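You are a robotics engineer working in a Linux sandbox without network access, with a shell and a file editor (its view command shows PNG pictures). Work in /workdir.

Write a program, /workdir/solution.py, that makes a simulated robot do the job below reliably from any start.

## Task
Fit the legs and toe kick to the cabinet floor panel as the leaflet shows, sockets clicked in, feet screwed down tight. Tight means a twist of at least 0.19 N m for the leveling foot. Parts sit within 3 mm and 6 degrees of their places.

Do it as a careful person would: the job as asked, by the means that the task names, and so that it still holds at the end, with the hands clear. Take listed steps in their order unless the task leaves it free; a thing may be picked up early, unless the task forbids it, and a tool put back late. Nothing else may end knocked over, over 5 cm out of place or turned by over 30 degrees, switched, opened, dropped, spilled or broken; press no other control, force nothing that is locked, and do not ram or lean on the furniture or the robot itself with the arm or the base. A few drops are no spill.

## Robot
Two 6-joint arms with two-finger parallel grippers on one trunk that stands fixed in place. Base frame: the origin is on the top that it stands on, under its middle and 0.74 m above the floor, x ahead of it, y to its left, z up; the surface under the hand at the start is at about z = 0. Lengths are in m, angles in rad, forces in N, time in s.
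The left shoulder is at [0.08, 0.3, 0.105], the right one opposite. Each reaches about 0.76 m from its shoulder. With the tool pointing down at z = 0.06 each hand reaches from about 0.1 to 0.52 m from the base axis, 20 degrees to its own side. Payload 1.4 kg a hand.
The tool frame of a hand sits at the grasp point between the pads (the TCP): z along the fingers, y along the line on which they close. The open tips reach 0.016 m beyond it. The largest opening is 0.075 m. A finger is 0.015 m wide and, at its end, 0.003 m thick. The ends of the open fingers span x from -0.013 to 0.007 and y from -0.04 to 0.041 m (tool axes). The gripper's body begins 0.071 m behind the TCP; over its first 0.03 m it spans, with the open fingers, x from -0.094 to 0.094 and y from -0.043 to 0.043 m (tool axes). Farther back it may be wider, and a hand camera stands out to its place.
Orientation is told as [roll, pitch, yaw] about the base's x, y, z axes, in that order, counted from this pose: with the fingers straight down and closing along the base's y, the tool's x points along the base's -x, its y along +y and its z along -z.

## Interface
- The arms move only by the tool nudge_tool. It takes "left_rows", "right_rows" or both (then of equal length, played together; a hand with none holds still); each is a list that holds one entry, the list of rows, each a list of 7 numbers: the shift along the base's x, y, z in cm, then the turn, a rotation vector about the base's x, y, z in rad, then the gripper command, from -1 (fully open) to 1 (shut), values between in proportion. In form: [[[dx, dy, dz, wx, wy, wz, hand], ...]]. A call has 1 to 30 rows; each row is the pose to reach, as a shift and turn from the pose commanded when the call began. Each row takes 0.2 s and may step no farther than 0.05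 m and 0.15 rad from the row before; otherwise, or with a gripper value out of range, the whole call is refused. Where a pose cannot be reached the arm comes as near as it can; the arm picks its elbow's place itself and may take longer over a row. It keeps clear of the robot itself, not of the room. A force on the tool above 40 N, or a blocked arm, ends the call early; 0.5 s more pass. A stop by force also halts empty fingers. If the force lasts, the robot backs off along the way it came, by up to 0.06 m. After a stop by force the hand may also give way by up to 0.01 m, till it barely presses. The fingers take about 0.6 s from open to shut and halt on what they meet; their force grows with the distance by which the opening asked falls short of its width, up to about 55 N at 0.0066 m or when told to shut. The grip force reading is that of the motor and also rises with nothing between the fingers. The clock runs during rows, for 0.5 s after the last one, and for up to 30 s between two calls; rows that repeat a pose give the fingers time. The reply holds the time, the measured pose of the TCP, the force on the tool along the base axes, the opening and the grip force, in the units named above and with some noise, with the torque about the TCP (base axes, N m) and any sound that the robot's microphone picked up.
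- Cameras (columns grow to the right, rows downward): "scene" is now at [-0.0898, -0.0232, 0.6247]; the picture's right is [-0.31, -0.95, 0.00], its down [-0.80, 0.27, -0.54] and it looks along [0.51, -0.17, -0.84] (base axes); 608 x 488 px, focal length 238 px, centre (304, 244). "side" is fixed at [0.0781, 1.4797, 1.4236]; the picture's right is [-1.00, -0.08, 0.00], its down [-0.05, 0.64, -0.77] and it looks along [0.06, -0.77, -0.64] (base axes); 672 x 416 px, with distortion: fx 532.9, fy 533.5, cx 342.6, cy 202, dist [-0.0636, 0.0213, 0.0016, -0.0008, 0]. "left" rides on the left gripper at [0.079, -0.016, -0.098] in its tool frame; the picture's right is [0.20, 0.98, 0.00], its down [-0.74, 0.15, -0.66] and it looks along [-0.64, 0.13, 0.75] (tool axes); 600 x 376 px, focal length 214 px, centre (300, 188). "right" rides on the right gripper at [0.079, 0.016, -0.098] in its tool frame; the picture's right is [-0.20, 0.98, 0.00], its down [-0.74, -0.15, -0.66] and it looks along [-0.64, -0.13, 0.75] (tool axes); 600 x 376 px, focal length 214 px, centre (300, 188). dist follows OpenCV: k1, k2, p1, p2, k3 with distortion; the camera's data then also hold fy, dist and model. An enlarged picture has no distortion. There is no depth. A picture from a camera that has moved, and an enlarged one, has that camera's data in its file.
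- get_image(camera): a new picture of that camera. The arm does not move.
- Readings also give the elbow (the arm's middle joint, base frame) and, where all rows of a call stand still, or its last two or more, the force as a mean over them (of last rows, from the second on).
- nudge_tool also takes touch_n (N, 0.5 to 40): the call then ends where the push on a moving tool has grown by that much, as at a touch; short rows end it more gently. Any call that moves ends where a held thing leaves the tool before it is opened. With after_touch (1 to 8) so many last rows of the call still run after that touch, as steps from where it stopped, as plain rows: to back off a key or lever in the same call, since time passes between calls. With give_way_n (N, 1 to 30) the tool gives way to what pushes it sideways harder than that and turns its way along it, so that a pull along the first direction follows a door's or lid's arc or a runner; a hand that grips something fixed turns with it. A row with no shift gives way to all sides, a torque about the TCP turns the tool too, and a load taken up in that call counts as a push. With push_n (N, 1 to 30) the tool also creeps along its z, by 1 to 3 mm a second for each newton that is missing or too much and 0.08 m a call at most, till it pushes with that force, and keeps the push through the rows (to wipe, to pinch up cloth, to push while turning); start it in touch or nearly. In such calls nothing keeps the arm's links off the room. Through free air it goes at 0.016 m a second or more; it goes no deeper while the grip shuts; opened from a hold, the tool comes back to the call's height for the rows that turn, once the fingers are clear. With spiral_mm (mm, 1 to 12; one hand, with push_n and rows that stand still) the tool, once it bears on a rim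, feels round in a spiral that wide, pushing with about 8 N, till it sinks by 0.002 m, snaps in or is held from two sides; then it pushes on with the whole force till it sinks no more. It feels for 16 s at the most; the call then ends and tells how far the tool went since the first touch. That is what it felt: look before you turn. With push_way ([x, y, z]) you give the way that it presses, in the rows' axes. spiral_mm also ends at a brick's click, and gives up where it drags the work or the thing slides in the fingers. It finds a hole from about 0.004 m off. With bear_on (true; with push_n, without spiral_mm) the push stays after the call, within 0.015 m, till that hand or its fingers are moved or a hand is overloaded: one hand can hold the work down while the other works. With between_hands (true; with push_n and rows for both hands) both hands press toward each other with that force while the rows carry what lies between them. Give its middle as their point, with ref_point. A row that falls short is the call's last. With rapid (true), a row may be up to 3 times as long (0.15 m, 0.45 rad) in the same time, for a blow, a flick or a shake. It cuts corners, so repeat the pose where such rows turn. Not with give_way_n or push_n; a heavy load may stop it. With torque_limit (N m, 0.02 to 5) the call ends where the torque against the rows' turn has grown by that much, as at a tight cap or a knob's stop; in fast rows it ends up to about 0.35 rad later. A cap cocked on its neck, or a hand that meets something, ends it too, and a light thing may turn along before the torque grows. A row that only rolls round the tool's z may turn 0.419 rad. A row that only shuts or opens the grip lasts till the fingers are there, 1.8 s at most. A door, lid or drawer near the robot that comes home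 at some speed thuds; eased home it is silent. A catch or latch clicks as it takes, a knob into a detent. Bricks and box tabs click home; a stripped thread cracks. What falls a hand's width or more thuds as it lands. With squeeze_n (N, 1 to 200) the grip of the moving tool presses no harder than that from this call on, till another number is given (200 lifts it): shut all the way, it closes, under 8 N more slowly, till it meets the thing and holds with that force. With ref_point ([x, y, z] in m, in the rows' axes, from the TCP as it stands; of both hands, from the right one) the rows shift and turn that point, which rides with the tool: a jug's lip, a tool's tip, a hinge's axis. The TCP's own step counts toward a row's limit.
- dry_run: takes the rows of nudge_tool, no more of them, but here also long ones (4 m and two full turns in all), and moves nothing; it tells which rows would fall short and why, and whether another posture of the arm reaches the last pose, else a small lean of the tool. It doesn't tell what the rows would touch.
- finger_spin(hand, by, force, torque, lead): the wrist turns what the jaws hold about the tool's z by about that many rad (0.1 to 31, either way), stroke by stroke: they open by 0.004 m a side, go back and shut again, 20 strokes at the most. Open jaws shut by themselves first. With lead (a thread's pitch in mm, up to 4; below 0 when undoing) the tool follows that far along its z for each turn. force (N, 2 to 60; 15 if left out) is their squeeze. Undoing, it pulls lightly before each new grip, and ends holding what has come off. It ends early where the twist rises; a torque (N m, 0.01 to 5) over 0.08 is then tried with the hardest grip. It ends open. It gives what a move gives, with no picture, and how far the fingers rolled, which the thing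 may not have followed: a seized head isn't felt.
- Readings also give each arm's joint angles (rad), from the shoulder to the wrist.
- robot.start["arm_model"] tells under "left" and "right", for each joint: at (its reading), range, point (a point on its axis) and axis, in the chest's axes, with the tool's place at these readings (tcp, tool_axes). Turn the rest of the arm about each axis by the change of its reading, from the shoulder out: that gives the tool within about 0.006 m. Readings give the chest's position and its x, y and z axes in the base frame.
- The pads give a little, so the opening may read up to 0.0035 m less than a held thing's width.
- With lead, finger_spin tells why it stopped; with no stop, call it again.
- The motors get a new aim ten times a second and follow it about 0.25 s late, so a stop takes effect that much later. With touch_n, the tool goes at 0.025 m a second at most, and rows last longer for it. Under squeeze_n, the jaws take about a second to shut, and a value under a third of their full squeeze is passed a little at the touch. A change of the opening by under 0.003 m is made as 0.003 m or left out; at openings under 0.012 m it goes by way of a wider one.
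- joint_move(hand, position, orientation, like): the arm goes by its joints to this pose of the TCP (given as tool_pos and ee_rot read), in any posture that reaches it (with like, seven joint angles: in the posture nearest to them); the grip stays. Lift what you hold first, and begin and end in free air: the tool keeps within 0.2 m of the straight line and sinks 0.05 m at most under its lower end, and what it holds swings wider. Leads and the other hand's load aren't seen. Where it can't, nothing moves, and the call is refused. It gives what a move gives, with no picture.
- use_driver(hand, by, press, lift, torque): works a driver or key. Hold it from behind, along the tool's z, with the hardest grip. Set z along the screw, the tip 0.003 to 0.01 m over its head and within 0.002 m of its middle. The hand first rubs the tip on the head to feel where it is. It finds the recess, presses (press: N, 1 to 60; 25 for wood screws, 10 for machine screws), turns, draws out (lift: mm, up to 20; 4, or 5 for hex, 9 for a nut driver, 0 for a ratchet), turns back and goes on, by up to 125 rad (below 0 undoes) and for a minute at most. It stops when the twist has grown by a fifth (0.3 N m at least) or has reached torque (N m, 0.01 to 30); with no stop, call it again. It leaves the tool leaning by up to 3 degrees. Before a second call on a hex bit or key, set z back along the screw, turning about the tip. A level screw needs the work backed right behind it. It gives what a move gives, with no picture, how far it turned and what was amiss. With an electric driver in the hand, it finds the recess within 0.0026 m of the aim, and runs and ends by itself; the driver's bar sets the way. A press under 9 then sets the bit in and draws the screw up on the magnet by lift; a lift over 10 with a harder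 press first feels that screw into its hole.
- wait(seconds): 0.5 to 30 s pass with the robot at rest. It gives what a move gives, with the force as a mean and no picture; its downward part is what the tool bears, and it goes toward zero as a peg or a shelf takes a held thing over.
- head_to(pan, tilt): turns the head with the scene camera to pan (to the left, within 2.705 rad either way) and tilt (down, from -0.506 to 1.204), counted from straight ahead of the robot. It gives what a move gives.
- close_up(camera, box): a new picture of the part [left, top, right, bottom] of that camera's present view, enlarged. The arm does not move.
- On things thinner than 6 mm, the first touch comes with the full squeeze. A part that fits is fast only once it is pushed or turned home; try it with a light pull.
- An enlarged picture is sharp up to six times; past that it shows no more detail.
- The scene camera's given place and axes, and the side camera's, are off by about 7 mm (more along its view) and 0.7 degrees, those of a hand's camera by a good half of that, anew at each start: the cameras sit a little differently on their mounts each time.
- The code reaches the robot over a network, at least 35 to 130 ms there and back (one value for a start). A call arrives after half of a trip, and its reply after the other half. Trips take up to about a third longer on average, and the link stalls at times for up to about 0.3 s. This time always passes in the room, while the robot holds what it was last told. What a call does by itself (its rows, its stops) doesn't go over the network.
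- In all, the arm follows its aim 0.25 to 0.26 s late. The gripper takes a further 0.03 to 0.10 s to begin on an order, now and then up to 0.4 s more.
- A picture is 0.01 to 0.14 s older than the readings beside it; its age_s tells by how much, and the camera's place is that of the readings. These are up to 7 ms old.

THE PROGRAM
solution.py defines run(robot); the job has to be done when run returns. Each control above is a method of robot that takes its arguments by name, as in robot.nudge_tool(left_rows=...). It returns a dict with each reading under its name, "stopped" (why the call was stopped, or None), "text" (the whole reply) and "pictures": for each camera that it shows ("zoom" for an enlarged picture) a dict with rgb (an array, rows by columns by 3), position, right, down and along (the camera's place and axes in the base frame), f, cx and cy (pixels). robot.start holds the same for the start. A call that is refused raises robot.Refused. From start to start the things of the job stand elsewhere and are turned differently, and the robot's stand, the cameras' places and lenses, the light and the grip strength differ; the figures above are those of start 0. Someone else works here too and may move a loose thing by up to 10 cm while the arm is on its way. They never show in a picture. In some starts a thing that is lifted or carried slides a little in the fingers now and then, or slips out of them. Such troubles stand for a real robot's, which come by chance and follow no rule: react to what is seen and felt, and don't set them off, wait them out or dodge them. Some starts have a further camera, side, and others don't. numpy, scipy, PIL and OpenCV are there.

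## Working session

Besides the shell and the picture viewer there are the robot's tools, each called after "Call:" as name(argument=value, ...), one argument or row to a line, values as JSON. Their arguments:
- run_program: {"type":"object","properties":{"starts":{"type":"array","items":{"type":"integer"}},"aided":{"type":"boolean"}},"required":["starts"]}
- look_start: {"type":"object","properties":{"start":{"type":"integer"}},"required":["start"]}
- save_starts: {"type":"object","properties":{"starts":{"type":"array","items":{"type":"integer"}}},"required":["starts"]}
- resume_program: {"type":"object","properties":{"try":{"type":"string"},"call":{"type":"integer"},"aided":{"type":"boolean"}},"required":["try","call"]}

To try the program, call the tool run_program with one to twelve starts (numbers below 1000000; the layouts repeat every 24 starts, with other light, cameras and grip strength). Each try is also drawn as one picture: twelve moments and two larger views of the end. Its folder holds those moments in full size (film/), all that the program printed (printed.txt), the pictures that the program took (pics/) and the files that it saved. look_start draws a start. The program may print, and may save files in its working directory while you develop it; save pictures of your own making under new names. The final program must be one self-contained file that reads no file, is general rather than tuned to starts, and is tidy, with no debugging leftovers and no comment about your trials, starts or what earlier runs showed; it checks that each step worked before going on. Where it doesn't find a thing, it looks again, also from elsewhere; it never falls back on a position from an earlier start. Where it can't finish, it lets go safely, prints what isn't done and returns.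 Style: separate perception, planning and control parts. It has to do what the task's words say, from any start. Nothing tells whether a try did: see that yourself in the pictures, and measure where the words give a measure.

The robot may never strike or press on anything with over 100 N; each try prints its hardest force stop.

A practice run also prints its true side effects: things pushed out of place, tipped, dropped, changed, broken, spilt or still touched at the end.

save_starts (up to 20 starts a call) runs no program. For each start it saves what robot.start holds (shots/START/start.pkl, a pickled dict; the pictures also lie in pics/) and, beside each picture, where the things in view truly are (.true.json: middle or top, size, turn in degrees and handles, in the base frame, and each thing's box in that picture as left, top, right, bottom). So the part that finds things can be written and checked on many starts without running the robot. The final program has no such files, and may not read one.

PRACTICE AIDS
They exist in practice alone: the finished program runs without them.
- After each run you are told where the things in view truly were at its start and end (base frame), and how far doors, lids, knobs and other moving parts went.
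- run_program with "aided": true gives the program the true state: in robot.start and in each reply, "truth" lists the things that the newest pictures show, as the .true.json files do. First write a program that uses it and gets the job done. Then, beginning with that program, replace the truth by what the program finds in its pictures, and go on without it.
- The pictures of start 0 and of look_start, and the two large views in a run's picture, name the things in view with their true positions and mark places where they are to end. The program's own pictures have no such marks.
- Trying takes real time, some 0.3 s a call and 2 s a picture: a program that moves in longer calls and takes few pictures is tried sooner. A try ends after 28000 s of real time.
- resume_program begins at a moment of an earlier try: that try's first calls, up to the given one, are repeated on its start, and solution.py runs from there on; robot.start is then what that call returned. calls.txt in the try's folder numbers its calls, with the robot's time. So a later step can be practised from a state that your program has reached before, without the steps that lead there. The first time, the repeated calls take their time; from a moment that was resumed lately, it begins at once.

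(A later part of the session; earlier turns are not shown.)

Call:
run_program(
  starts=[206,207,209,211,212,213,214,215,216,217,218,219],
)

```text
start 206: the program ran to its end; ended at 1459 s after 834 calls; force stops 0; side effects: none; picture: runs/079_start206/film.png
truly, at the start (base frame, m): leg post middle [0.21, -0.425, 0.057], turned -90.0 degrees; leg post middle [0.28, -0.425, 0.057], turned -90.0 degrees; leg post middle [0.35, -0.425, 0.057], turned -90.0 degrees; leg post middle [0.42, -0.425, 0.057], turned -90.0 degrees; kick board clip middle [0.422, 0.165, 0.015], turned -64.0 degrees; kick board clip middle [0.453, 0.268, 0.015], turned -117.0 degrees; toe kick board middle [0.365, 0.08, 0.042], turned 0.0 degrees; leg socket middle [0.116, 0.038, 0.019], turned -128.0 degrees; leveling foot middle [0.197, -0.497, 0.02], turned -94.0 degrees; leg socket middle [0.175, 0.164, 0.019], turned -82.0 degrees; leveling foot middle [0.206, -0.611, 0.02], turned -104.0 degrees; leg socket middle [0.294, 0.154, 0.019], turned -79.0 degrees; leveling foot middle [0.4, -0.548, 0.02], turned -96.0 degrees; leg socket middle [0.302, 0.283, 0.019], turned -74.0 degrees; leveling foot middle [0.31, -0.568, 0.02], turned -78.0 degrees; screw box middle [0.358, -0.891, 0.238], turned -86.0 degrees
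truly, at the end (base frame, m): leg post middle [0.226, -0.305, 0.075], turned -31.0 degrees; leg post middle [0.225, -0.035, 0.075], turned 27.0 degrees; leg post middle [0.355, -0.304, 0.075], turned -27.0 degrees; leg post middle [0.355, -0.034, 0.075], turned -26.0 degrees; kick board clip middle [0.37, -0.304, 0.038], turned -90.0 degrees; kick board clip middle [0.37, -0.035, 0.038], turned -90.0 degrees; toe kick board middle [0.4, -0.169, 0.062], turned 90.0 degrees; leg socket middle [0.225, -0.305, 0.027], turned -154.0 degrees; leveling foot middle [0.226, -0.306, 0.125], turned 15.0 degrees; leg socket middle [0.355, -0.034, 0.027], turned -29.0 degrees; leveling foot middle [0.225, -0.035, 0.124], turned -58.0 degrees; leg socket middle [0.355, -0.304, 0.027], turned 149.0 degrees; leveling foot middle [0.355, -0.034, 0.124], turned -32.0 degrees; leg socket middle [0.225, -0.035, 0.027], turned -151.0 degrees; leveling foot middle [0.356, -0.304, 0.124], turned -94.0 degrees; cabinet floor panel middle [0.3, -0.169, 0.009], turned -90.0 degrees
All parts are fitted and the feet are tight.

start 207: the program ran to its end; ended at 1392 s after 830 calls; force stops 0; side effects: none; picture: runs/079_start207/film.png
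truly, at the start (base frame, m): leg post middle [0.21, -0.425, 0.057], turned -90.0 degrees; leg post middle [0.28, -0.425, 0.057], turned -90.0 degrees; leg post middle [0.35, -0.425, 0.057], turned -90.0 degrees; leg post middle [0.42, -0.425, 0.057], turned -90.0 degrees; kick board clip middle [0.462, 0.178, 0.015], turned -89.0 degrees; kick board clip middle [0.475, 0.248, 0.015], turned -92.0 degrees; toe kick board middle [0.365, 0.08, 0.042], turned 0.0 degrees; leg socket middle [0.156, 0.151, 0.019], turned -108.0 degrees; leveling foot middle [0.112, -0.494, 0.02], turned -96.0 degrees; leg socket middle [0.193, 0.245, 0.019], turned -103.0 degrees; leveling foot middle [0.155, -0.598, 0.02], turned -43.0 degrees; leg socket middle [0.276, 0.163, 0.019], turned -68.0 degrees; leveling foot middle [0.253, -0.517, 0.02], turned -92.0 degrees; leg socket middle [0.281, 0.275, 0.019], turned -92.0 degrees; leveling foot middle [0.374, -0.569, 0.02], turned -76.0 degrees; screw box middle [0.359, -0.89, 0.298], turned -88.0 degrees
truly, at the end (base frame, m): leg post middle [0.225, -0.305, 0.075], turned -34.0 degrees; leg post middle [0.225, -0.035, 0.075], turned 27.0 degrees; leg post middle [0.355, -0.305, 0.075], turned -89.0 degrees; leg post middle [0.355, -0.034, 0.075], turned -26.0 degrees; kick board clip middle [0.369, -0.034, 0.038], turned -89.0 degrees; kick board clip middle [0.37, -0.304, 0.038], turned -90.0 degrees; toe kick board middle [0.4, -0.17, 0.062], turned 90.0 degrees; leg socket middle [0.355, -0.034, 0.027], turned 150.0 degrees; leveling foot middle [0.225, -0.305, 0.124], turned 38.0 degrees; leg socket middle [0.225, -0.305, 0.027], turned 30.0 degrees; leveling foot middle [0.225, -0.035, 0.124], turned 20.0 degrees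; leg socket middle [0.355, -0.304, 0.027], turned 148.0 degrees; leveling foot middle [0.355, -0.034, 0.124], turned 44.0 degrees; leg socket middle [0.225, -0.035, 0.027], turned -90.0 degrees; leveling foot middle [0.355, -0.305, 0.124], turned -77.0 degrees; cabinet floor panel middle [0.3, -0.17, 0.009], turned -90.0 degrees
All parts are fitted and the feet are tight.

start 209: the program ran to its end; ended at 1535 s after 923 calls; force stops 0; side effects: none; picture: runs/079_start209/film.png
truly, at the start (base frame, m): leg post middle [0.21, -0.425, 0.057], turned -90.0 degrees; leg post middle [0.28, -0.425, 0.057], turned -90.0 degrees; leg post middle [0.35, -0.425, 0.057], turned -90.0 degrees; leg post middle [0.42, -0.425, 0.057], turned -90.0 degrees; kick board clip middle [0.395, 0.156, 0.015], turned -97.0 degrees; kick board clip middle [0.392, 0.267, 0.015], turned -59.0 degrees; toe kick board middle [0.358, 0.081, 0.042], turned 0.0 degrees; leg socket middle [0.103, 0.127, 0.019], turned -85.0 degrees; leveling foot middle [0.092, -0.483, 0.02], turned -65.0 degrees; leg socket middle [0.159, 0.225, 0.019], turned -58.0 degrees; leveling foot middle [0.205, -0.631, 0.02], turned -114.0 degrees; leg socket middle [0.293, 0.163, 0.019], turned -74.0 degrees; leveling foot middle [0.3, -0.506, 0.02], turned -72.0 degrees; leg socket middle [0.263, 0.275, 0.019], turned -44.0 degrees; leveling foot middle [0.334, -0.632, 0.02], turned -37.0 degrees
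truly, at the end (base frame, m): leg post middle [0.225, -0.304, 0.075], turned -33.0 degrees; leg post middle [0.226, -0.035, 0.075], turned 28.0 degrees; leg post middle [0.355, -0.305, 0.075], turned -91.0 degrees; leg post middle [0.356, -0.035, 0.075], turned -26.0 degrees; kick board clip middle [0.37, -0.306, 0.038], turned -90.0 degrees; kick board clip middle [0.371, -0.036, 0.038], turned -90.0 degrees; toe kick board middle [0.401, -0.169, 0.062], turned 90.0 degrees; leg socket middle [0.355, -0.305, 0.027], turned 89.0 degrees; leveling foot middle [0.225, -0.305, 0.124], turned 71.0 degrees; leg socket middle [0.225, -0.305, 0.027], turned -33.0 degrees; leveling foot middle [0.226, -0.035, 0.124], turned -46.0 degrees; leg socket middle [0.226, -0.035, 0.027], turned -150.0 degrees; leveling foot middle [0.356, -0.035, 0.124], turned 51.0 degrees; leg socket middle [0.356, -0.035, 0.027], turned -30.0 degrees; leveling foot middle [0.355, -0.305, 0.124], turned -38.0 degrees; cabinet floor panel middle [0.3, -0.17, 0.009], turned -90.0 degrees
All parts are fitted and the feet are tight.

start 211: the program ran to its end; ended at 1467 s after 916 calls; force stops 0; side effects: none; picture: runs/079_start211/film.png
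truly, at the start (base frame, m): leg post middle [0.21, -0.425, 0.057], turned -90.0 degrees; leg post middle [0.28, -0.425, 0.057], turned -90.0 degrees; leg post middle [0.35, -0.425, 0.057], turned -90.0 degrees; leg post middle [0.42, -0.425, 0.057], turned -90.0 degrees; kick board clip middle [0.383, 0.165, 0.015], turned -85.0 degrees; kick board clip middle [0.512, 0.181, 0.015], turned -62.0 degrees; toe kick board middle [0.365, 0.08, 0.042], turned 0.0 degrees; leg socket middle [0.113, 0.142, 0.019], turned -79.0 degrees; leveling foot middle [0.129, -0.51, 0.02], turned -110.0 degrees; leg socket middle [0.159, 0.227, 0.019], turned -53.0 degrees; leveling foot middle [0.17, -0.633, 0.02], turned -88.0 degrees; leg socket middle [0.292, 0.165, 0.019], turned -68.0 degrees; leveling foot middle [0.321, -0.508, 0.02], turned -81.0 degrees; leg socket middle [0.256, 0.298, 0.019], turned -45.0 degrees; leveling foot middle [0.245, -0.632, 0.02], turned -96.0 degrees; screw box middle [0.359, -0.89, 0.298], turned -88.0 degrees
truly, at the end (base frame, m): leg post middle [0.225, -0.304, 0.075], turned -35.0 degrees; leg post middle [0.225, -0.034, 0.075], turned 27.0 degrees; leg post middle [0.355, -0.305, 0.075], turned -87.0 degrees; leg post middle [0.356, -0.035, 0.075], turned -27.0 degrees; kick board clip middle [0.37, -0.034, 0.038], turned -90.0 degrees; kick board clip middle [0.37, -0.305, 0.038], turned -90.0 degrees; toe kick board middle [0.4, -0.168, 0.062], turned 90.0 degrees; leg socket middle [0.355, -0.305, 0.027], turned 90.0 degrees; leveling foot middle [0.225, -0.304, 0.124], turned 16.0 degrees; leg socket middle [0.225, -0.304, 0.027], turned -32.0 degrees; leveling foot middle [0.225, -0.034, 0.124], turned -29.0 degrees; leg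 socket middle [0.226, -0.034, 0.027], turned -91.0 degrees; leveling foot middle [0.356, -0.035, 0.124], turned 31.0 degrees; leg socket middle [0.356, -0.035, 0.027], turned -151.0 degrees; leveling foot middle [0.355, -0.305, 0.124], turned -78.0 degrees; cabinet floor panel middle [0.3, -0.169, 0.009], turned -90.0 degrees
All parts are fitted and the feet are tight.

start 212: the program ran to its end; ended at 1716 s after 1014 calls; force stops 0; side effects: none; picture: runs/079_start212/film.png
truly, at the start (base frame, m): leg post middle [0.16, -0.475, 0.057], turned -90.0 degrees; leg post middle [0.23, -0.475, 0.057], turned -90.0 degrees; leg post middle [0.3, -0.475, 0.057], turned -90.0 degrees; leg post middle [0.37, -0.475, 0.057], turned -90.0 degrees; kick board clip middle [0.37, 0.11, 0.015], turned -72.0 degrees; kick board clip middle [0.4, 0.235, 0.015], turned -104.0 degrees; toe kick board middle [0.315, 0.03, 0.042], turned 0.0 degrees; leg socket middle [0.032, 0.094, 0.019], turned -111.0 degrees; leveling foot middle [0.125, -0.563, 0.02], turned -98.0 degrees; leg socket middle [0.15, 0.24, 0.019], turned -77.0 degrees; leveling foot middle [0.041, -0.634, 0.02], turned -103.0 degrees; leg socket middle [0.236, 0.106, 0.019], turned -74.0 degrees; leveling foot middle [0.348, -0.583, 0.02], turned -77.0 degrees; leg socket middle [0.147, 0.126, 0.019], turned -48.0 degrees; leveling foot middle [0.233, -0.651, 0.02], turned -33.0 degrees; cabinet base leaflet middle [0.57, -0.233, 0.133], turned -92.0 degrees
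truly, at the end (base frame, m): leg post middle [0.174, -0.355, 0.075], turned -35.0 degrees; leg post middle [0.175, -0.085, 0.075], turned 27.0 degrees; leg post middle [0.304, -0.355, 0.075], turned -86.0 degrees; leg post middle [0.305, -0.085, 0.075], turned -26.0 degrees; kick board clip middle [0.32, -0.085, 0.038], turned -90.0 degrees; kick board clip middle [0.319, -0.355, 0.038], turned -90.0 degrees; toe kick board middle [0.35, -0.22, 0.062], turned 90.0 degrees; leg socket middle [0.175, -0.085, 0.027], turned -150.0 degrees; leveling foot middle [0.175, -0.085, 0.124], turned 24.0 degrees; leg socket middle [0.174, -0.355, 0.027], turned 28.0 degrees; leveling foot middle [0.174, -0.355, 0.124], turned 38.0 degrees; leg socket middle [0.304, -0.355, 0.027], turned -150.0 degrees; leveling foot middle [0.305, -0.355, 0.124], turned -46.0 degrees; leg socket middle [0.305, -0.085, 0.027], turned -90.0 degrees; leveling foot middle [0.305, -0.085, 0.124], turned 120.0 degrees; cabinet floor panel middle [0.25, -0.22, 0.009], turned -90.0 degrees
Setback: stopped in row 4 (right hand): the held thing left the tool; the commanded pose is now the
Setback: the toe kick board is not where it was
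Setback: no free path
Setback: no free path
Setback: the toe kick board doesn't sit in its place
Setback: the leveling foot is not where it was
All parts are fitted and the feet are tight.

start 213: the program ran to its end; ended at 1451 s after 894 calls; force stops 0; side effects: none; picture: runs/079_start213/film.png
truly, at the start (base frame, m): leg post middle [0.21, -0.425, 0.057], turned -90.0 degrees; leg post middle [0.28, -0.425, 0.057], turned -90.0 degrees; leg post middle [0.35, -0.425, 0.057], turned -90.0 degrees; leg post middle [0.42, -0.425, 0.057], turned -90.0 degrees; kick board clip middle [0.385, 0.166, 0.015], turned -123.0 degrees; kick board clip middle [0.386, 0.273, 0.015], turned -110.0 degrees; toe kick board middle [0.365, 0.08, 0.042], turned 0.0 degrees; leg socket middle [0.124, 0.049, 0.019], turned -74.0 degrees; leveling foot middle [0.121, -0.454, 0.02], turned -79.0 degrees; leg socket middle [0.174, 0.184, 0.019], turned -100.0 degrees; leveling foot middle [0.098, -0.595, 0.02], turned -83.0 degrees; leg socket middle [0.288, 0.16, 0.019], turned -79.0 degrees; leveling foot middle [0.389, -0.535, 0.02], turned -53.0 degrees; leg socket middle [0.289, 0.272, 0.019], turned -29.0 degrees; leveling foot middle [0.223, -0.539, 0.02], turned -43.0 degrees; screw box middle [0.358, -0.891, 0.238], turned -86.0 degrees
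truly, at the end (base frame, m): leg post middle [0.225, -0.305, 0.075], turned -35.0 degrees; leg post middle [0.225, -0.035, 0.075], turned -33.0 degrees; leg post middle [0.355, -0.305, 0.075], turned -88.0 degrees; leg post middle [0.355, -0.035, 0.075], turned -27.0 degrees; kick board clip middle [0.37, -0.306, 0.038], turned -91.0 degrees; kick board clip middle [0.369, -0.035, 0.038], turned -90.0 degrees; toe kick board middle [0.4, -0.17, 0.062], turned 90.0 degrees; leg socket middle [0.355, -0.305, 0.027], turned -152.0 degrees; leveling foot middle [0.225, -0.305, 0.124], turned -61.0 degrees; leg socket middle [0.225, -0.305, 0.027], turned 148.0 degrees; leveling foot middle [0.225, -0.035, 0.124], turned -19.0 degrees; leg socket middle [0.225, -0.035, 0.027], turned -91.0 degrees; leveling foot middle [0.355, -0.035, 0.124], turned 53.0 degrees; leg socket middle [0.355, -0.035, 0.027], turned -91.0 degrees; leveling foot middle [0.355, -0.305, 0.124], turned -51.0 degrees; cabinet floor panel middle [0.3, -0.17, 0.009], turned -90.0 degrees
Setback: the toe kick board doesn't sit in its place
All parts are fitted and the feet are tight.

start 214: the program ran to its end; ended at 1512 s after 894 calls; force stops 0; side effects: none; picture: runs/079_start214/film.png
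truly, at the start (base frame, m): leg post middle [0.21, -0.425, 0.057], turned -90.0 degrees; leg post middle [0.28, -0.425, 0.057], turned -90.0 degrees; leg post middle [0.35, -0.425, 0.057], turned -90.0 degrees; leg post middle [0.42, -0.425, 0.057], turned -90.0 degrees; kick board clip middle [0.443, 0.16, 0.015], turned -68.0 degrees; kick board clip middle [0.402, 0.253, 0.015], turned -117.0 degrees; toe kick board middle [0.365, 0.08, 0.042], turned 0.0 degrees; leg socket middle [0.099, 0.079, 0.019], turned -68.0 degrees; leveling foot middle [0.141, -0.493, 0.02], turned -99.0 degrees; leg socket middle [0.158, 0.208, 0.019], turned -102.0 degrees; leveling foot middle [0.188, -0.616, 0.02], turned -72.0 degrees; leg socket middle [0.294, 0.158, 0.019], turned -85.0 degrees; leveling foot middle [0.292, -0.508, 0.02], turned -77.0 degrees; leg socket middle [0.264, 0.241, 0.019], turned -58.0 degrees; leveling foot middle [0.389, -0.548, 0.02], turned -57.0 degrees; screw box middle [0.358, -0.891, 0.238], turned -86.0 degrees
truly, at the end (base frame, m): leg post middle [0.224, -0.305, 0.075], turned -35.0 degrees; leg post middle [0.224, -0.035, 0.075], turned 28.0 degrees; leg post middle [0.354, -0.305, 0.075], turned -88.0 degrees; leg post middle [0.355, -0.035, 0.075], turned -27.0 degrees; kick board clip middle [0.369, -0.305, 0.038], turned -90.0 degrees; kick board clip middle [0.369, -0.035, 0.038], turned -90.0 degrees; toe kick board middle [0.4, -0.17, 0.062], turned 90.0 degrees; leg socket middle [0.354, -0.035, 0.027], turned -91.0 degrees; leveling foot middle [0.224, -0.305, 0.124], turned 37.0 degrees; leg socket middle [0.224, -0.305, 0.027], turned -91.0 degrees; leveling foot middle [0.224, -0.035, 0.124], turned -25.0 degrees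; leg socket middle [0.354, -0.305, 0.027], turned 148.0 degrees; leveling foot middle [0.355, -0.035, 0.124], turned 35.0 degrees; leg socket middle [0.224, -0.035, 0.027], turned -30.0 degrees; leveling foot middle [0.354, -0.305, 0.124], turned -75.0 degrees; cabinet floor panel middle [0.299, -0.17, 0.009], turned -90.0 degrees
Setback: the leg socket is not where it was
All parts are fitted and the feet are tight.

start 215: the program ran to its end; ended at 1420 s after 857 calls; force stops 0; side effects: none; picture: runs/079_start215/film.png
truly, at the start (base frame, m): leg post middle [0.21, -0.425, 0.057], turned -90.0 degrees; leg post middle [0.28, -0.425, 0.057], turned -90.0 degrees; leg post middle [0.35, -0.425, 0.057], turned -90.0 degrees; leg post middle [0.42, -0.425, 0.057], turned -90.0 degrees; kick board clip middle [0.483, 0.17, 0.015], turned -86.0 degrees; kick board clip middle [0.516, 0.259, 0.015], turned -86.0 degrees; toe kick board middle [0.365, 0.08, 0.042], turned 0.0 degrees; leg socket middle [0.19, 0.174, 0.019], turned -99.0 degrees; leveling foot middle [0.084, -0.509, 0.02], turned -65.0 degrees; leg socket middle [0.088, 0.123, 0.019], turned -64.0 degrees; leveling foot middle [0.146, -0.627, 0.02], turned -45.0 degrees; leg socket middle [0.293, 0.159, 0.019], turned -74.0 degrees; leveling foot middle [0.248, -0.512, 0.02], turned -76.0 degrees; leg socket middle [0.271, 0.275, 0.019], turned -89.0 degrees; leveling foot middle [0.352, -0.536, 0.02], turned -41.0 degrees; screw box middle [0.359, -0.89, 0.298], turned -88.0 degrees
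truly, at the end (base frame, m): leg post middle [0.224, -0.305, 0.075], turned -92.0 degrees; leg post middle [0.225, -0.035, 0.075], turned 25.0 degrees; leg post middle [0.355, -0.305, 0.075], turned -88.0 degrees; leg post middle [0.355, -0.035, 0.075], turned -27.0 degrees; kick board clip middle [0.37, -0.305, 0.038], turned -90.0 degrees; kick board clip middle [0.37, -0.035, 0.038], turned -90.0 degrees; toe kick board middle [0.4, -0.17, 0.062], turned 90.0 degrees; leg socket middle [0.355, -0.305, 0.027], turned 149.0 degrees; leveling foot middle [0.224, -0.305, 0.124], turned 89.0 degrees; leg socket middle [0.225, -0.305, 0.027], turned -30.0 degrees; leveling foot middle [0.225, -0.035, 0.124], turned 20.0 degrees; leg socket middle [0.225, -0.035, 0.027], turned -92.0 degrees; leveling foot middle [0.355, -0.305, 0.124], turned 39.0 degrees; leg socket middle [0.355, -0.035, 0.027], turned -151.0 degrees; leveling foot middle [0.355, -0.035, 0.124], turned 96.0 degrees; cabinet floor panel middle [0.3, -0.17, 0.009], turned -90.0 degrees
All parts are fitted and the feet are tight.

start 216: the program ran to its end; ended at 1476 s after 881 calls; force stops 0; side effects: none; picture: runs/079_start216/film.png
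truly, at the start (base frame, m): leg post middle [0.21, -0.425, 0.057], turned -90.0 degrees; leg post middle [0.28, -0.425, 0.057], turned -90.0 degrees; leg post middle [0.35, -0.425, 0.057], turned -90.0 degrees; leg post middle [0.42, -0.425, 0.057], turned -90.0 degrees; kick board clip middle [0.378, 0.135, 0.015], turned -83.0 degrees; kick board clip middle [0.415, 0.277, 0.015], turned -80.0 degrees; toe kick board middle [0.365, 0.08, 0.042], turned 0.0 degrees; leg socket middle [0.184, 0.14, 0.019], turned -96.0 degrees; leveling foot middle [0.099, -0.442, 0.02], turned -119.0 degrees; leg socket middle [0.146, 0.218, 0.019], turned -83.0 degrees; leveling foot middle [0.138, -0.596, 0.02], turned -50.0 degrees; leg socket middle [0.268, 0.155, 0.019], turned -68.0 degrees; leveling foot middle [0.275, -0.509, 0.02], turned -80.0 degrees; leg socket middle [0.248, 0.296, 0.019], turned -22.0 degrees; leveling foot middle [0.387, -0.517, 0.02], turned -59.0 degrees; screw box middle [0.358, -0.891, 0.238], turned -86.0 degrees
truly, at the end (base frame, m): leg post middle [0.225, -0.303, 0.075], turned -91.0 degrees; leg post middle [0.225, -0.035, 0.075], turned -32.0 degrees; leg post middle [0.355, -0.305, 0.075], turned -87.0 degrees; leg post middle [0.355, -0.035, 0.075], turned -26.0 degrees; kick board clip middle [0.37, -0.305, 0.038], turned -90.0 degrees; kick board clip middle [0.37, -0.035, 0.038], turned -90.0 degrees; toe kick board middle [0.4, -0.171, 0.062], turned 90.0 degrees; leg socket middle [0.225, -0.304, 0.027], turned 88.0 degrees; leveling foot middle [0.225, -0.303, 0.125], turned -99.0 degrees; leg socket middle [0.225, -0.035, 0.027], turned 90.0 degrees; leveling foot middle [0.355, -0.305, 0.124], turned 64.0 degrees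; leg socket middle [0.355, -0.305, 0.027], turned -151.0 degrees; leveling foot middle [0.355, -0.035, 0.124], turned 27.0 degrees; leg socket middle [0.355, -0.035, 0.027], turned -150.0 degrees; leveling foot middle [0.225, -0.035, 0.124], turned 58.0 degrees; cabinet floor panel middle [0.3, -0.17, 0.009], turned -90.0 degrees
Setback: the leg socket is not where it was
All parts are fitted and the feet are tight.

start 217: the program ran to its end; ended at 1481 s after 918 calls; force stops 0; side effects: none; picture: runs/079_start217/film.png
truly, at the start (base frame, m): leg post middle [0.21, -0.425, 0.057], turned -90.0 degrees; leg post middle [0.28, -0.425, 0.057], turned -90.0 degrees; leg post middle [0.35, -0.425, 0.057], turned -90.0 degrees; leg post middle [0.42, -0.425, 0.057], turned -90.0 degrees; kick board clip middle [0.399, 0.171, 0.015], turned -74.0 degrees; kick board clip middle [0.392, 0.279, 0.015], turned -89.0 degrees; toe kick board middle [0.365, 0.08, 0.042], turned 0.0 degrees; leg socket middle [0.149, 0.159, 0.019], turned -90.0 degrees; leveling foot middle [0.113, -0.508, 0.02], turned -76.0 degrees; leg socket middle [0.195, 0.249, 0.019], turned -96.0 degrees; leveling foot middle [0.109, -0.594, 0.02], turned -56.0 degrees; leg socket middle [0.285, 0.158, 0.019], turned -79.0 degrees; leveling foot middle [0.378, -0.549, 0.02], turned -77.0 degrees; leg socket middle [0.289, 0.273, 0.019], turned -31.0 degrees; leveling foot middle [0.264, -0.51, 0.02], turned -72.0 degrees; screw box middle [0.358, -0.891, 0.238], turned -86.0 degrees
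truly, at the end (base frame, m): leg post middle [0.225, -0.306, 0.075], turned -31.0 degrees; leg post middle [0.224, -0.036, 0.075], turned -32.0 degrees; leg post middle [0.355, -0.035, 0.075], turned -28.0 degrees; leg post middle [0.355, -0.305, 0.075], turned -89.0 degrees; kick board clip middle [0.37, -0.305, 0.038], turned -90.0 degrees; kick board clip middle [0.37, -0.035, 0.038], turned -90.0 degrees; toe kick board middle [0.4, -0.17, 0.062], turned 90.0 degrees; leg socket middle [0.355, -0.305, 0.027], turned 150.0 degrees; leveling foot middle [0.225, -0.306, 0.124], turned 59.0 degrees; leg socket middle [0.225, -0.036, 0.027], turned 149.0 degrees; leveling foot middle [0.224, -0.036, 0.124], turned 44.0 degrees; leg socket middle [0.355, -0.035, 0.027], turned -30.0 degrees; leveling foot middle [0.355, -0.305, 0.124], turned -78.0 degrees; leg socket middle [0.225, -0.306, 0.027], turned -90.0 degrees; leveling foot middle [0.355, -0.035, 0.124], turned 47.0 degrees; cabinet floor panel middle [0.3, -0.17, 0.009], turned -90.0 degrees
Setback: the leg socket is not where it was
Setback: stopped in row 4 (left hand): the held thing left the tool; the commanded pose is now the 
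All parts are fitted and the feet are tight.

start 218: the program ran to its end; ended at 1512 s after 1000 calls; force stops 0; side effects: none; picture: runs/079_start218/film.png
truly, at the start (base frame, m): leg post middle [0.16, -0.475, 0.057], turned -90.0 degrees; leg post middle [0.23, -0.475, 0.057], turned -90.0 degrees; leg post middle [0.3, -0.475, 0.057], turned -90.0 degrees; leg post middle [0.37, -0.475, 0.057], turned -90.0 degrees; kick board clip middle [0.434, 0.118, 0.015], turned -74.0 degrees; kick board clip middle [0.231, 0.242, 0.015], turned -77.0 degrees; toe kick board middle [0.315, 0.03, 0.042], turned 0.0 degrees; leg socket middle [0.113, 0.096, 0.019], turned -97.0 degrees; leveling foot middle [0.045, -0.485, 0.02], turned -121.0 degrees; leg socket middle [0.022, 0.151, 0.019], turned -116.0 degrees; leveling foot middle [0.152, -0.672, 0.02], turned -84.0 degrees; leg socket middle [0.225, 0.104, 0.019], turned -74.0 degrees; leveling foot middle [0.363, -0.554, 0.02], turned -78.0 degrees; leg socket middle [0.134, 0.194, 0.019], turned -41.0 degrees; leveling foot middle [0.195, -0.59, 0.02], turned -73.0 degrees; cabinet base leaflet middle [0.557, -0.327, 0.133], turned -92.0 degrees
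truly, at the end (base frame, m): leg post middle [0.175, -0.355, 0.075], turned -90.0 degrees; leg post middle [0.175, -0.085, 0.075], turned 26.0 degrees; leg post middle [0.305, -0.355, 0.075], turned -89.0 degrees; leg post middle [0.305, -0.085, 0.075], turned -26.0 degrees; kick board clip middle [0.319, -0.084, 0.038], turned -90.0 degrees; kick board clip middle [0.32, -0.355, 0.038], turned -90.0 degrees; toe kick board middle [0.35, -0.219, 0.062], turned 90.0 degrees; leg socket middle [0.305, -0.355, 0.027], turned 88.0 degrees; leveling foot middle [0.175, -0.355, 0.124], turned 42.0 degrees; leg socket middle [0.175, -0.355, 0.027], turned -29.0 degrees; leveling foot middle [0.175, -0.085, 0.124], turned 34.0 degrees; leg socket middle [0.305, -0.085, 0.027], turned -90.0 degrees; leveling foot middle [0.305, -0.355, 0.124], turned 23.0 degrees; leg socket middle [0.174, -0.085, 0.027], turned -32.0 degrees; leveling foot middle [0.305, -0.085, 0.124], turned 23.0 degrees; cabinet floor panel middle [0.25, -0.22, 0.009], turned -90.0 degrees
Setback: the leaflet can't be found
All parts are fitted and the feet are tight.

start 219: the program ran to its end; ended at 1406 s after 866 calls; force stops 0; side effects: none; picture: runs/079_start219/film.png
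truly, at the start (base frame, m): leg post middle [0.21, -0.425, 0.057], turned -90.0 degrees; leg post middle [0.28, -0.425, 0.057], turned -90.0 degrees; leg post middle [0.35, -0.425, 0.057], turned -90.0 degrees; leg post middle [0.42, -0.425, 0.057], turned -90.0 degrees; kick board clip middle [0.383, 0.155, 0.015], turned -98.0 degrees; kick board clip middle [0.486, 0.231, 0.015], turned -94.0 degrees; toe kick board middle [0.365, 0.08, 0.042], turned 0.0 degrees; leg socket middle [0.122, 0.125, 0.019], turned -91.0 degrees; leveling foot middle [0.106, -0.465, 0.02], turned -71.0 degrees; leg socket middle [0.135, 0.214, 0.019], turned -70.0 degrees; leveling foot middle [0.192, -0.537, 0.02], turned -100.0 degrees; leg socket middle [0.263, 0.159, 0.019], turned -62.0 degrees; leveling foot middle [0.298, -0.516, 0.02], turned -79.0 degrees; leg socket middle [0.291, 0.249, 0.019], turned -32.0 degrees; leveling foot middle [0.29, -0.605, 0.02], turned -83.0 degrees; screw box middle [0.358, -0.891, 0.238], turned -86.0 degrees
truly, at the end (base frame, m): leg post middle [0.224, -0.305, 0.075], turned -32.0 degrees; leg post middle [0.224, -0.035, 0.075], turned -33.0 degrees; leg post middle [0.355, -0.305, 0.075], turned -87.0 degrees; leg post middle [0.354, -0.035, 0.075], turned -27.0 degrees; kick board clip middle [0.369, -0.305, 0.038], turned -90.0 degrees; kick board clip middle [0.369, -0.035, 0.038], turned -90.0 degrees; toe kick board middle [0.4, -0.17, 0.062], turned 90.0 degrees; leg socket middle [0.355, -0.305, 0.027], turned -151.0 degrees; leveling foot middle [0.224, -0.305, 0.124], turned -51.0 degrees; leg socket middle [0.225, -0.305, 0.027], turned 148.0 degrees; leveling foot middle [0.224, -0.035, 0.124], turned -51.0 degrees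; leg socket middle [0.224, -0.035, 0.027], turned -151.0 degrees; leveling foot middle [0.355, -0.035, 0.124], turned 77.0 degrees; leg socket middle [0.354, -0.035, 0.027], turned -90.0 degrees; leveling foot middle [0.355, -0.305, 0.124], turned -86.0 degrees; cabinet floor panel middle [0.299, -0.17, 0.009], turned -90.0 degrees
Setback: the leg socket is not where it was
All parts are fitted and the feet are tight.
```

```bash
cd /workdir; grep -c leant runs/079_start*/out.txt | grep -v ":0"; awk '/CARRY.*toe kick/{p=1} p; /CARRY.*leveling/{if(p) exit}' runs/079_start212/out.txt | grep -E "CARRY|SETB|LOST|FOUND|FORGET|SHIFT|FITTED|pushed|gripped|STOP|REFUSED|checkpoint|MOVED|pick miss" | sed -E 's/lead .* w 0\.[0-9]+//' | cut -c1-170; grep -E "LOST|FOUND kick" runs/079_start217/out.txt | tail -2 | cut -c1-120
```

```text
[422 972s] CARRY right toe kick board [0.31 0.03 0.  ] [ 0.34 -0.22  0.03] True 2.629906813732319 [ 15.69 -15.69  89.  ]
[434 990s] pick miss [-0.15 -0.15  0.97  2.88 -6.61 -0.88] [-0.69  0.45  1.94 -0.43 -1.06 -0.5 ]
[435 991s] gripped 0.0118 0.012
[436 993s]   move right t 716.8 tool [303.1  33.2 108.6]   STOP row 4 (right hand): the held thing left the tool; the commanded 
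[436 993s] SETBACK stopped in row 4 (right hand): the held thing left the tool; the commanded pose is now the measured one 
[436 993s] LOST toe kick board 0.0
[440 997s]     FOUND toe kick board q 0.86 n 107 s 8.0 d 0.38 [ 341 -217   26] True 
[440 997s] checkpoint 440 []
[440 997s] CARRY right toe kick board [ 0.34 -0.22  0.03] [ 0.34 -0.22  0.03] True 4.128838192158524 [  7.85   7.85 -89.75]
[452 1017s] SETBACK the toe kick board is not where it was 
[452 1017s] checkpoint 452 []
[454 1023s]     FOUND toe kick board q 0.82 n 166 s 1.0 d 0.45 [307  33   4] True 
[454 1023s] CARRY right toe kick board [0.31 0.03 0.  ] [ 0.34 -0.22  0.03] True 3.137368359075647 [-15.69 -15.69 -89.  ]
[468 1059s] pick miss [ 0.73  1.28  3.41  9.51 -6.47 -1.99] [ 0.17  0.76  4.78  3.83 -2.55 -0.82]
[469 1061s] pick miss [-0.25  0.08  1.54  4.73 -0.57  1.11] [-0.    0.82  5.86  6.19 -2.83 -0.26]
[470 1063s] gripped 0.0118 0.012
[471 1113s] SETBACK no free path 
[471 1113s] checkpoint 471 []
[483 1176s] CARRY right toe kick board [0.31 0.03 0.  ] [ 0.34 -0.22  0.03] True 1.9146051975766618 [-15.69 -15.69 -89.  ]
[498 1206s] pick miss [  1.83   0.88   7.42  16.01 -14.12   0.09] [-0.43 -0.15  5.63 -0.93  0.67  0.53]
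[499 1208s] pick miss [  1.03  -0.55   0.86   9.15 -10.44   0.7 ] [ 0.29 -0.54  6.23  3.64 -4.56  0.88]
[500 1210s] gripped 0.0118 0.012
[501 1249s] SETBACK no free path 
[501 1249s] checkpoint 501 []
[522 1373s]    pushed 8 [-0.52  0.21 -0.72  0.88  2.68  3.55] 
[536 1395s] FITTED toe kick board [-1.07 -1.81 -1.5  -0.13 53.27  1.48] 
[536 1395s] SETBACK the toe kick board doesn't sit in its place 
[536 1395s] checkpoint 536 []
[536 1395s] SHIFT
[549 1417s] pick miss [ 0.27 -0.33  0.08 -0.11 -2.4  -0.57] [ 0.42 -0.07  4.88  0.86 -5.37  1.27]
[550 1419s] gripped 0.0118 0.012
[560 1446s] FITTED toe kick board [-0.53 -0.06 -1.47 -0.05 54.59  0.96] 
[560 1446s] checkpoint 560 []
[560 1447s] CARRY right leveling foot [ 0.34 -0.58 -0.  ] [ 0.3  -0.08  0.11] True 1.9827247323262165 [-12.21 -17.44 -69.25]
[248 644s] LOST kick board clip 0.0
[252 651s]     FOUND kick board clip q 0.86 n 112 s 0.1 d 0.35 [389 172   0] True 
```

```bash
cd /workdir; ls; cat build.sh; wc -l src/*.py; diff -r src src_bak_11 && echo same
```

```text
build.sh
dev
mont.py
pics
runs
shots
show.sh
solution.py
solution_final_059.py
src
src_bak_0
src_bak_1
src_bak_10
src_bak_11
src_bak_2
src_bak_3
src_bak_4
src_bak_5
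src_bak_6
src_bak_7
src_bak_8
src_bak_9
start0
tab.py
#!/bin/bash
# ./build.sh [final]
cd /workdir
if [ "$1" = final ]; then cat src/*.py | grep -v '#DEV' > solution.py; else cat src/*.py dev/hooks.py $1 > solution.py; fi
python -c "import ast;ast.parse(open('solution.py').read())" && wc -l solution.py
   225 src/10_geometry.py
   174 src/20_parts.py
    79 src/30_kinematics.py
   290 src/40_vision.py
   211 src/50_filter.py
   378 src/55_scene.py
   188 src/60_planning.py
   231 src/65_grips.py
   178 src/70_control.py
   186 src/75_joints.py
   487 src/80_job.py
  2627 total
same
```

```bash
cd /workdir; cat src/60_planning.py
```

```text
# ======================================================================================
# Planning: free space, paths and viewpoints
# ======================================================================================

FAR = 0.05
TRAVEL_MARGIN = 0.018
SLIDE = 0.018  # how far a load may slide down in the fingers unnoticed
JOINT_WEIGHTS = np.array([1.0, 1.0, 1.0, 0.5, 0.5, 0.3])
WRIST = 9


def remoteness(postures, others):
    """How far each posture is from the nearest of the others."""
    return np.min(length((postures[:, None] - np.reshape(others, (-1, 6))) * JOINT_WEIGHTS), axis=1, initial=np.inf)


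def link_spheres(joints):
    """Spheres along the upper arm, the forearm and, from the index WRIST on, the wrist."""
    spans = [(1, 2, (0.15, 0.4, 0.7, 1.0), 0.04), (2, 3, (0.2, 0.4, 0.6, 0.8, 1.0), 0.04), (3, 4, (0.5, 1.0), 0.04)]
    centres = [(1 - t) * joints[..., a, :] + t * joints[..., b, :] for a, b, ts, _ in spans for t in ts]
    return np.stack(centres, axis=-2), np.array([radius for _, _, ts, radius in spans for _ in ts])


def arm_spheres(arm, postures, on_tool):
    tools, joints = arm.frames(postures)
    centres, radii = link_spheres(joints)
    return np.concatenate([centres, apply(tools, on_tool[:, :3])], axis=-2), np.r_[radii, on_tool[:, 3]]


class Space:
    """The room that one arm has, with its fingers this far apart and perhaps with a load in them."""

    def __init__(self, scene, hand, opening, load=None, but=(), extra=(), alone=False, slide=0.0):
        self.arm, self.on_tool, self.refusals = scene.arms[hand], hand_spheres(opening), scene.refusals[hand]
        if load:
            skin = load.shape.skin()
            skin = apply(load.pose.value, np.vstack([skin, skin[skin[:, 2] < 0.015] - slide * Z]))
            self.on_tool = np.vstack([self.on_tool, np.c_[skin, np.zeros(len(skin))]])
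        self.bodies = [(TABLE, pose()), (SURROUNDINGS, scene.site), (MAST, pose())] + list(extra)
        self.bodies += scene.bodies(but=[load, *but])
        self.bases, self.daring = [arm.base.value for arm in scene.arms.values()], 9 * MM * min(scene.whim, 2)
        other = next(arm for arm in scene.arms.values() if arm is not self.arm)
        self.other = None if alone else arm_spheres(other, other.angles, hand_spheres(other.opening)[-24:])

    def clearances(self, postures):
        """For each posture, the gap to each body, counted up to FAR."""
        centres, radii = arm_spheres(self.arm, postures, self.on_tool)
        gaps = [self.gap(shape, frame, centres[:, 1:], radii[1:]) for shape, frame in self.bodies]
        gaps.append(self.own_gap(centres, radii))
        if self.other:
            gaps.append(self.sphere_gap(centres, radii, self.other[0][None], self.other[1] + 0.01))
        return np.minimum(np.transpose(gaps), FAR)

    def own_gap(self, centres, radii):
        """The gap from the hand to the arms' bases and to its upper arm."""
        gaps = [self.gap(ARM_BASE, frame, centres[:, WRIST:], radii[WRIST:]) for frame in self.bases]
        gaps.append(self.sphere_gap(centres[:, WRIST + 2:], radii[WRIST + 2:], centres[:, :3], radii[:3]))
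        return np.min(gaps, axis=0)

    @staticmethod
    def gap(shape, frame, centres, radii):
        near = length(centres - apply(frame, shape.middle)) < shape.radius + radii + FAR
        gaps = np.full(near.shape, FAR + radii.max())
        if near.any():
            gaps[near] = shape.distance(apply(inverse(frame), centres[near]))
        return (gaps - radii).min(axis=1)

    @staticmethod
    def sphere_gap(centres, radii, others, other_radii):
        gaps = [length(centres - others[:, k:k + 1]) - radii - radius for k, radius in enumerate(other_radii)]
        return np.min(gaps, axis=(0, 2))

    def path(self, goal, random):
        """Postures that lead from the present one to the goal, by straight moves of the joints."""
        ends = np.array([self.arm.angles, goal])
        end_gaps, end_tools = self.clearances(ends), self.arm.frames(ends)[0]

        def free(postures, margin):
            away = length(self.arm.frames(postures)[0][:, None, :3, 3] - end_tools[:, :3, 3])
            needed = np.minimum(margin, (end_gaps - 1.5 * MM + 0.15 * away[..., None]).min(axis=1))
            return np.all(self.clearances(postures) >= needed, axis=1)

        def free_between(a, b, margin):
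            return free(np.linspace(a, b, 3 + int(length((b - a) * JOINT_WEIGHTS) / 0.03)), margin).all()

        if free_between(*ends, TRAVEL_MARGIN):
            return [goal]
        for margin, count in ((TRAVEL_MARGIN, 400), (TRAVEL_MARGIN, 1500), (0.6 * TRAVEL_MARGIN, 3000)):
            nodes = self.detours(ends, count, random)
            nodes = np.vstack([ends, nodes[free(nodes, margin + 3 * MM)][:250]])
            route = shortest_route(nodes, lambda a, b: free_between(a, b, margin))
            if route:
                return route
        raise Setback("no free path")

    def detours(self, ends, count, random):
        """Reachable postures scattered round the straight way, mostly above it."""
        between = ends[0] + np.clip(random.uniform(-0.2, 1.2, (count, 1)), 0, 1) * (ends[1] - ends[0])
        tools = self.arm.frames(between)[0]
        scatter = random.normal(size=(count, 6)) * (0.07, 0.07, 0.05, 0.2, 0.2, 0.5) + (0, 0, 0.05, 0, 0, 0)
        scatter *= random.uniform(0.3, 1.3, (count, 1))
        postures = self.arm.postures(pose(rot(scatter[:, 3:]) @ tools[:, :3, :3], tools[:, :3, 3] + scatter[:, :3]))
        return postures[(self.arm.chain.slack(postures) > 0.08) & (remoteness(postures, self.refusals) > 0.2)]


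def shortest_route(nodes, is_free):
    """A chain of short links from the first node to the second, with its corners cut where they can be.

    Only the links that it would use are tested; nodes whose links turn out blocked are shunned ever more.
    """
    costs = length((nodes[:, None] - nodes) * JOINT_WEIGHTS) ** 2.5 + 0.02
    link_is_free = functools.cache(lambda a, b: is_free(nodes[a], nodes[b]))
    for _ in range(400):
        before = dijkstra(costs, indices=0, return_predecessors=True)[1]
        if before[1] < 0:
            break
        route = [1]
        while route[0]:
            route.insert(0, before[route[0]])
        blocked = [link for link in zip(route, route[1:]) if not link_is_free(*link)]
        for link in blocked:
            costs[link] = costs[link[::-1]] = np.inf
            costs[:, link] *= 1.3
        if not blocked:
            kept = [0]
            while kept[-1] != 1:
                kept.append(next(node for node in route[::-1] if link_is_free(kept[-1], node)))
            return list(nodes[kept[1:]])
    return None


def tool_over(arm, bearing, reach, height, tilt=0.0, roll=0.0):
    """Tool poses in polar terms about the arm's base; the tilt leans the fingers outward."""
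    place = pose(rot(-np.multiply.outer(tilt, Y)), np.multiply.outer(reach, X) + np.multiply.outer(height, Z))
    return arm.stand @ spin(bearing) @ place @ spin(roll) @ pose(TOOL_DOWN)


def viewpoints(scene, hand):
    """Free postures high over the table, not leaning far back, drawn at random; and the camera's poses there."""
    arm = scene.arms[hand]
    draws = scene.random.uniform((-1.9, 0.12, 0.15, -0.1, -1.7), (1.9, 0.33, 0.26, 0.7, 1.7), (900, 5))
    postures = arm.postures(tool_over(arm, *draws.T))
    postures = postures[(arm.chain.slack(postures) > 0.1) & (postures[:, 1] > -0.5)]
    postures = postures[remoteness(postures, scene.refusals[hand]) > 0.2]
    gaps = Space(scene, hand, MAX_OPENING, extra=[(UNSEEN, pose())], alone=not scene.board.held).clearances(postures)
    postures = postures[(gaps.min(axis=1) > TRAVEL_MARGIN) & (gaps[:, -1] > 0.04 * scene.board.held)]
    return postures, arm.frames(postures)[0] @ arm.mount.value


def in_plain_view(picture, points):
    """Which of these points, in the camera's frame, lie well inside the picture and away from the fingers."""
    columns, rows = np.moveaxis(picture.pixels(points) / picture.size, -1, 0)
    return picture.shows(points, 25) & ((rows < 0.42) | (abs(columns - 0.5) > 0.3) & (rows < 0.7))


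def viewpoints_on_cells(scene, hand, picture, wanted):
    """Postures from which the hand's camera shows much of the wanted cells, each with its worth."""
    arm, (postures, cameras) = scene.arms[hand], viewpoints(scene, hand)
    points = apply(inverse(cameras), CELLS + 0.025 * Z)
    steep = length(CELLS[:, :2] - cameras[:, None, :2, 3]) < 1.5 * cameras[:, None, 2, 3]
    sharp = np.clip((0.5 - length(points)) / 0.12, 0, 1)
    novelty = np.clip(remoteness(postures, scene.viewpoints[hand]), 0.1, 0.6)
    effort = (1 + 0.15 * remoteness(postures, arm.angles)) / novelty
    likely = np.argsort(-((in_plain_view(picture, points) * steep * sharp) @ wanted) / effort)[:12]
    return [((scene.cells_in_sight(arm, cameras[k], picture) > 0.9) * sharp[k] @ wanted / effort[k], hand, postures[k])
            for k in likely]


def viewpoints_on_end(scene, hand, picture, end):
    """Postures from which the hand's camera shows this end of the board from the side, each with its worth.

    A fitted post in the same picture adds to it, since it ties the picture to the panel.
    """
    def worth(k):
        shown = EdgeFit(picture, None, scene.blockers(arm, cameras[k], scene.board)).unblocked(points[k])
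        legs = [len(EdgeFit(picture, POST.probe, scene.blockers(arm, cameras[k], post))
                    .edges(inverse(cameras[k]) @ post.frame, most=90)) for post in posts]
        return worths[k] * shown.mean() ** 2 * (25 + max(legs, default=0))

    arm, (postures, cameras) = scene.arms[hand], viewpoints(scene, hand)
    upright = apply(end, np.linspace(BOARD_END.high, BOARD_END.high * (1, 1, 0.2), 8))
    posts = [post for post in scene.all(POST) if post.fitted and length(post.frame[:3, 3] - upright[-1]) < 0.12]
    points, sights = apply(inverse(cameras), upright), upright.mean(axis=0) - cameras[:, :3, 3]
    worths = in_plain_view(picture, points).all(axis=1) * np.sqrt(abs(sights @ end[:3, 0])) / length(sights) ** 2
    worths *= length(np.cross(sights, end[:3, 1])) / length(sights) / (1 + 0.1 * remoteness(postures, arm.angles))
    return [(worth(k), hand, postures[k]) for k in np.argsort(-worths)[:20] if worths[k]]
```

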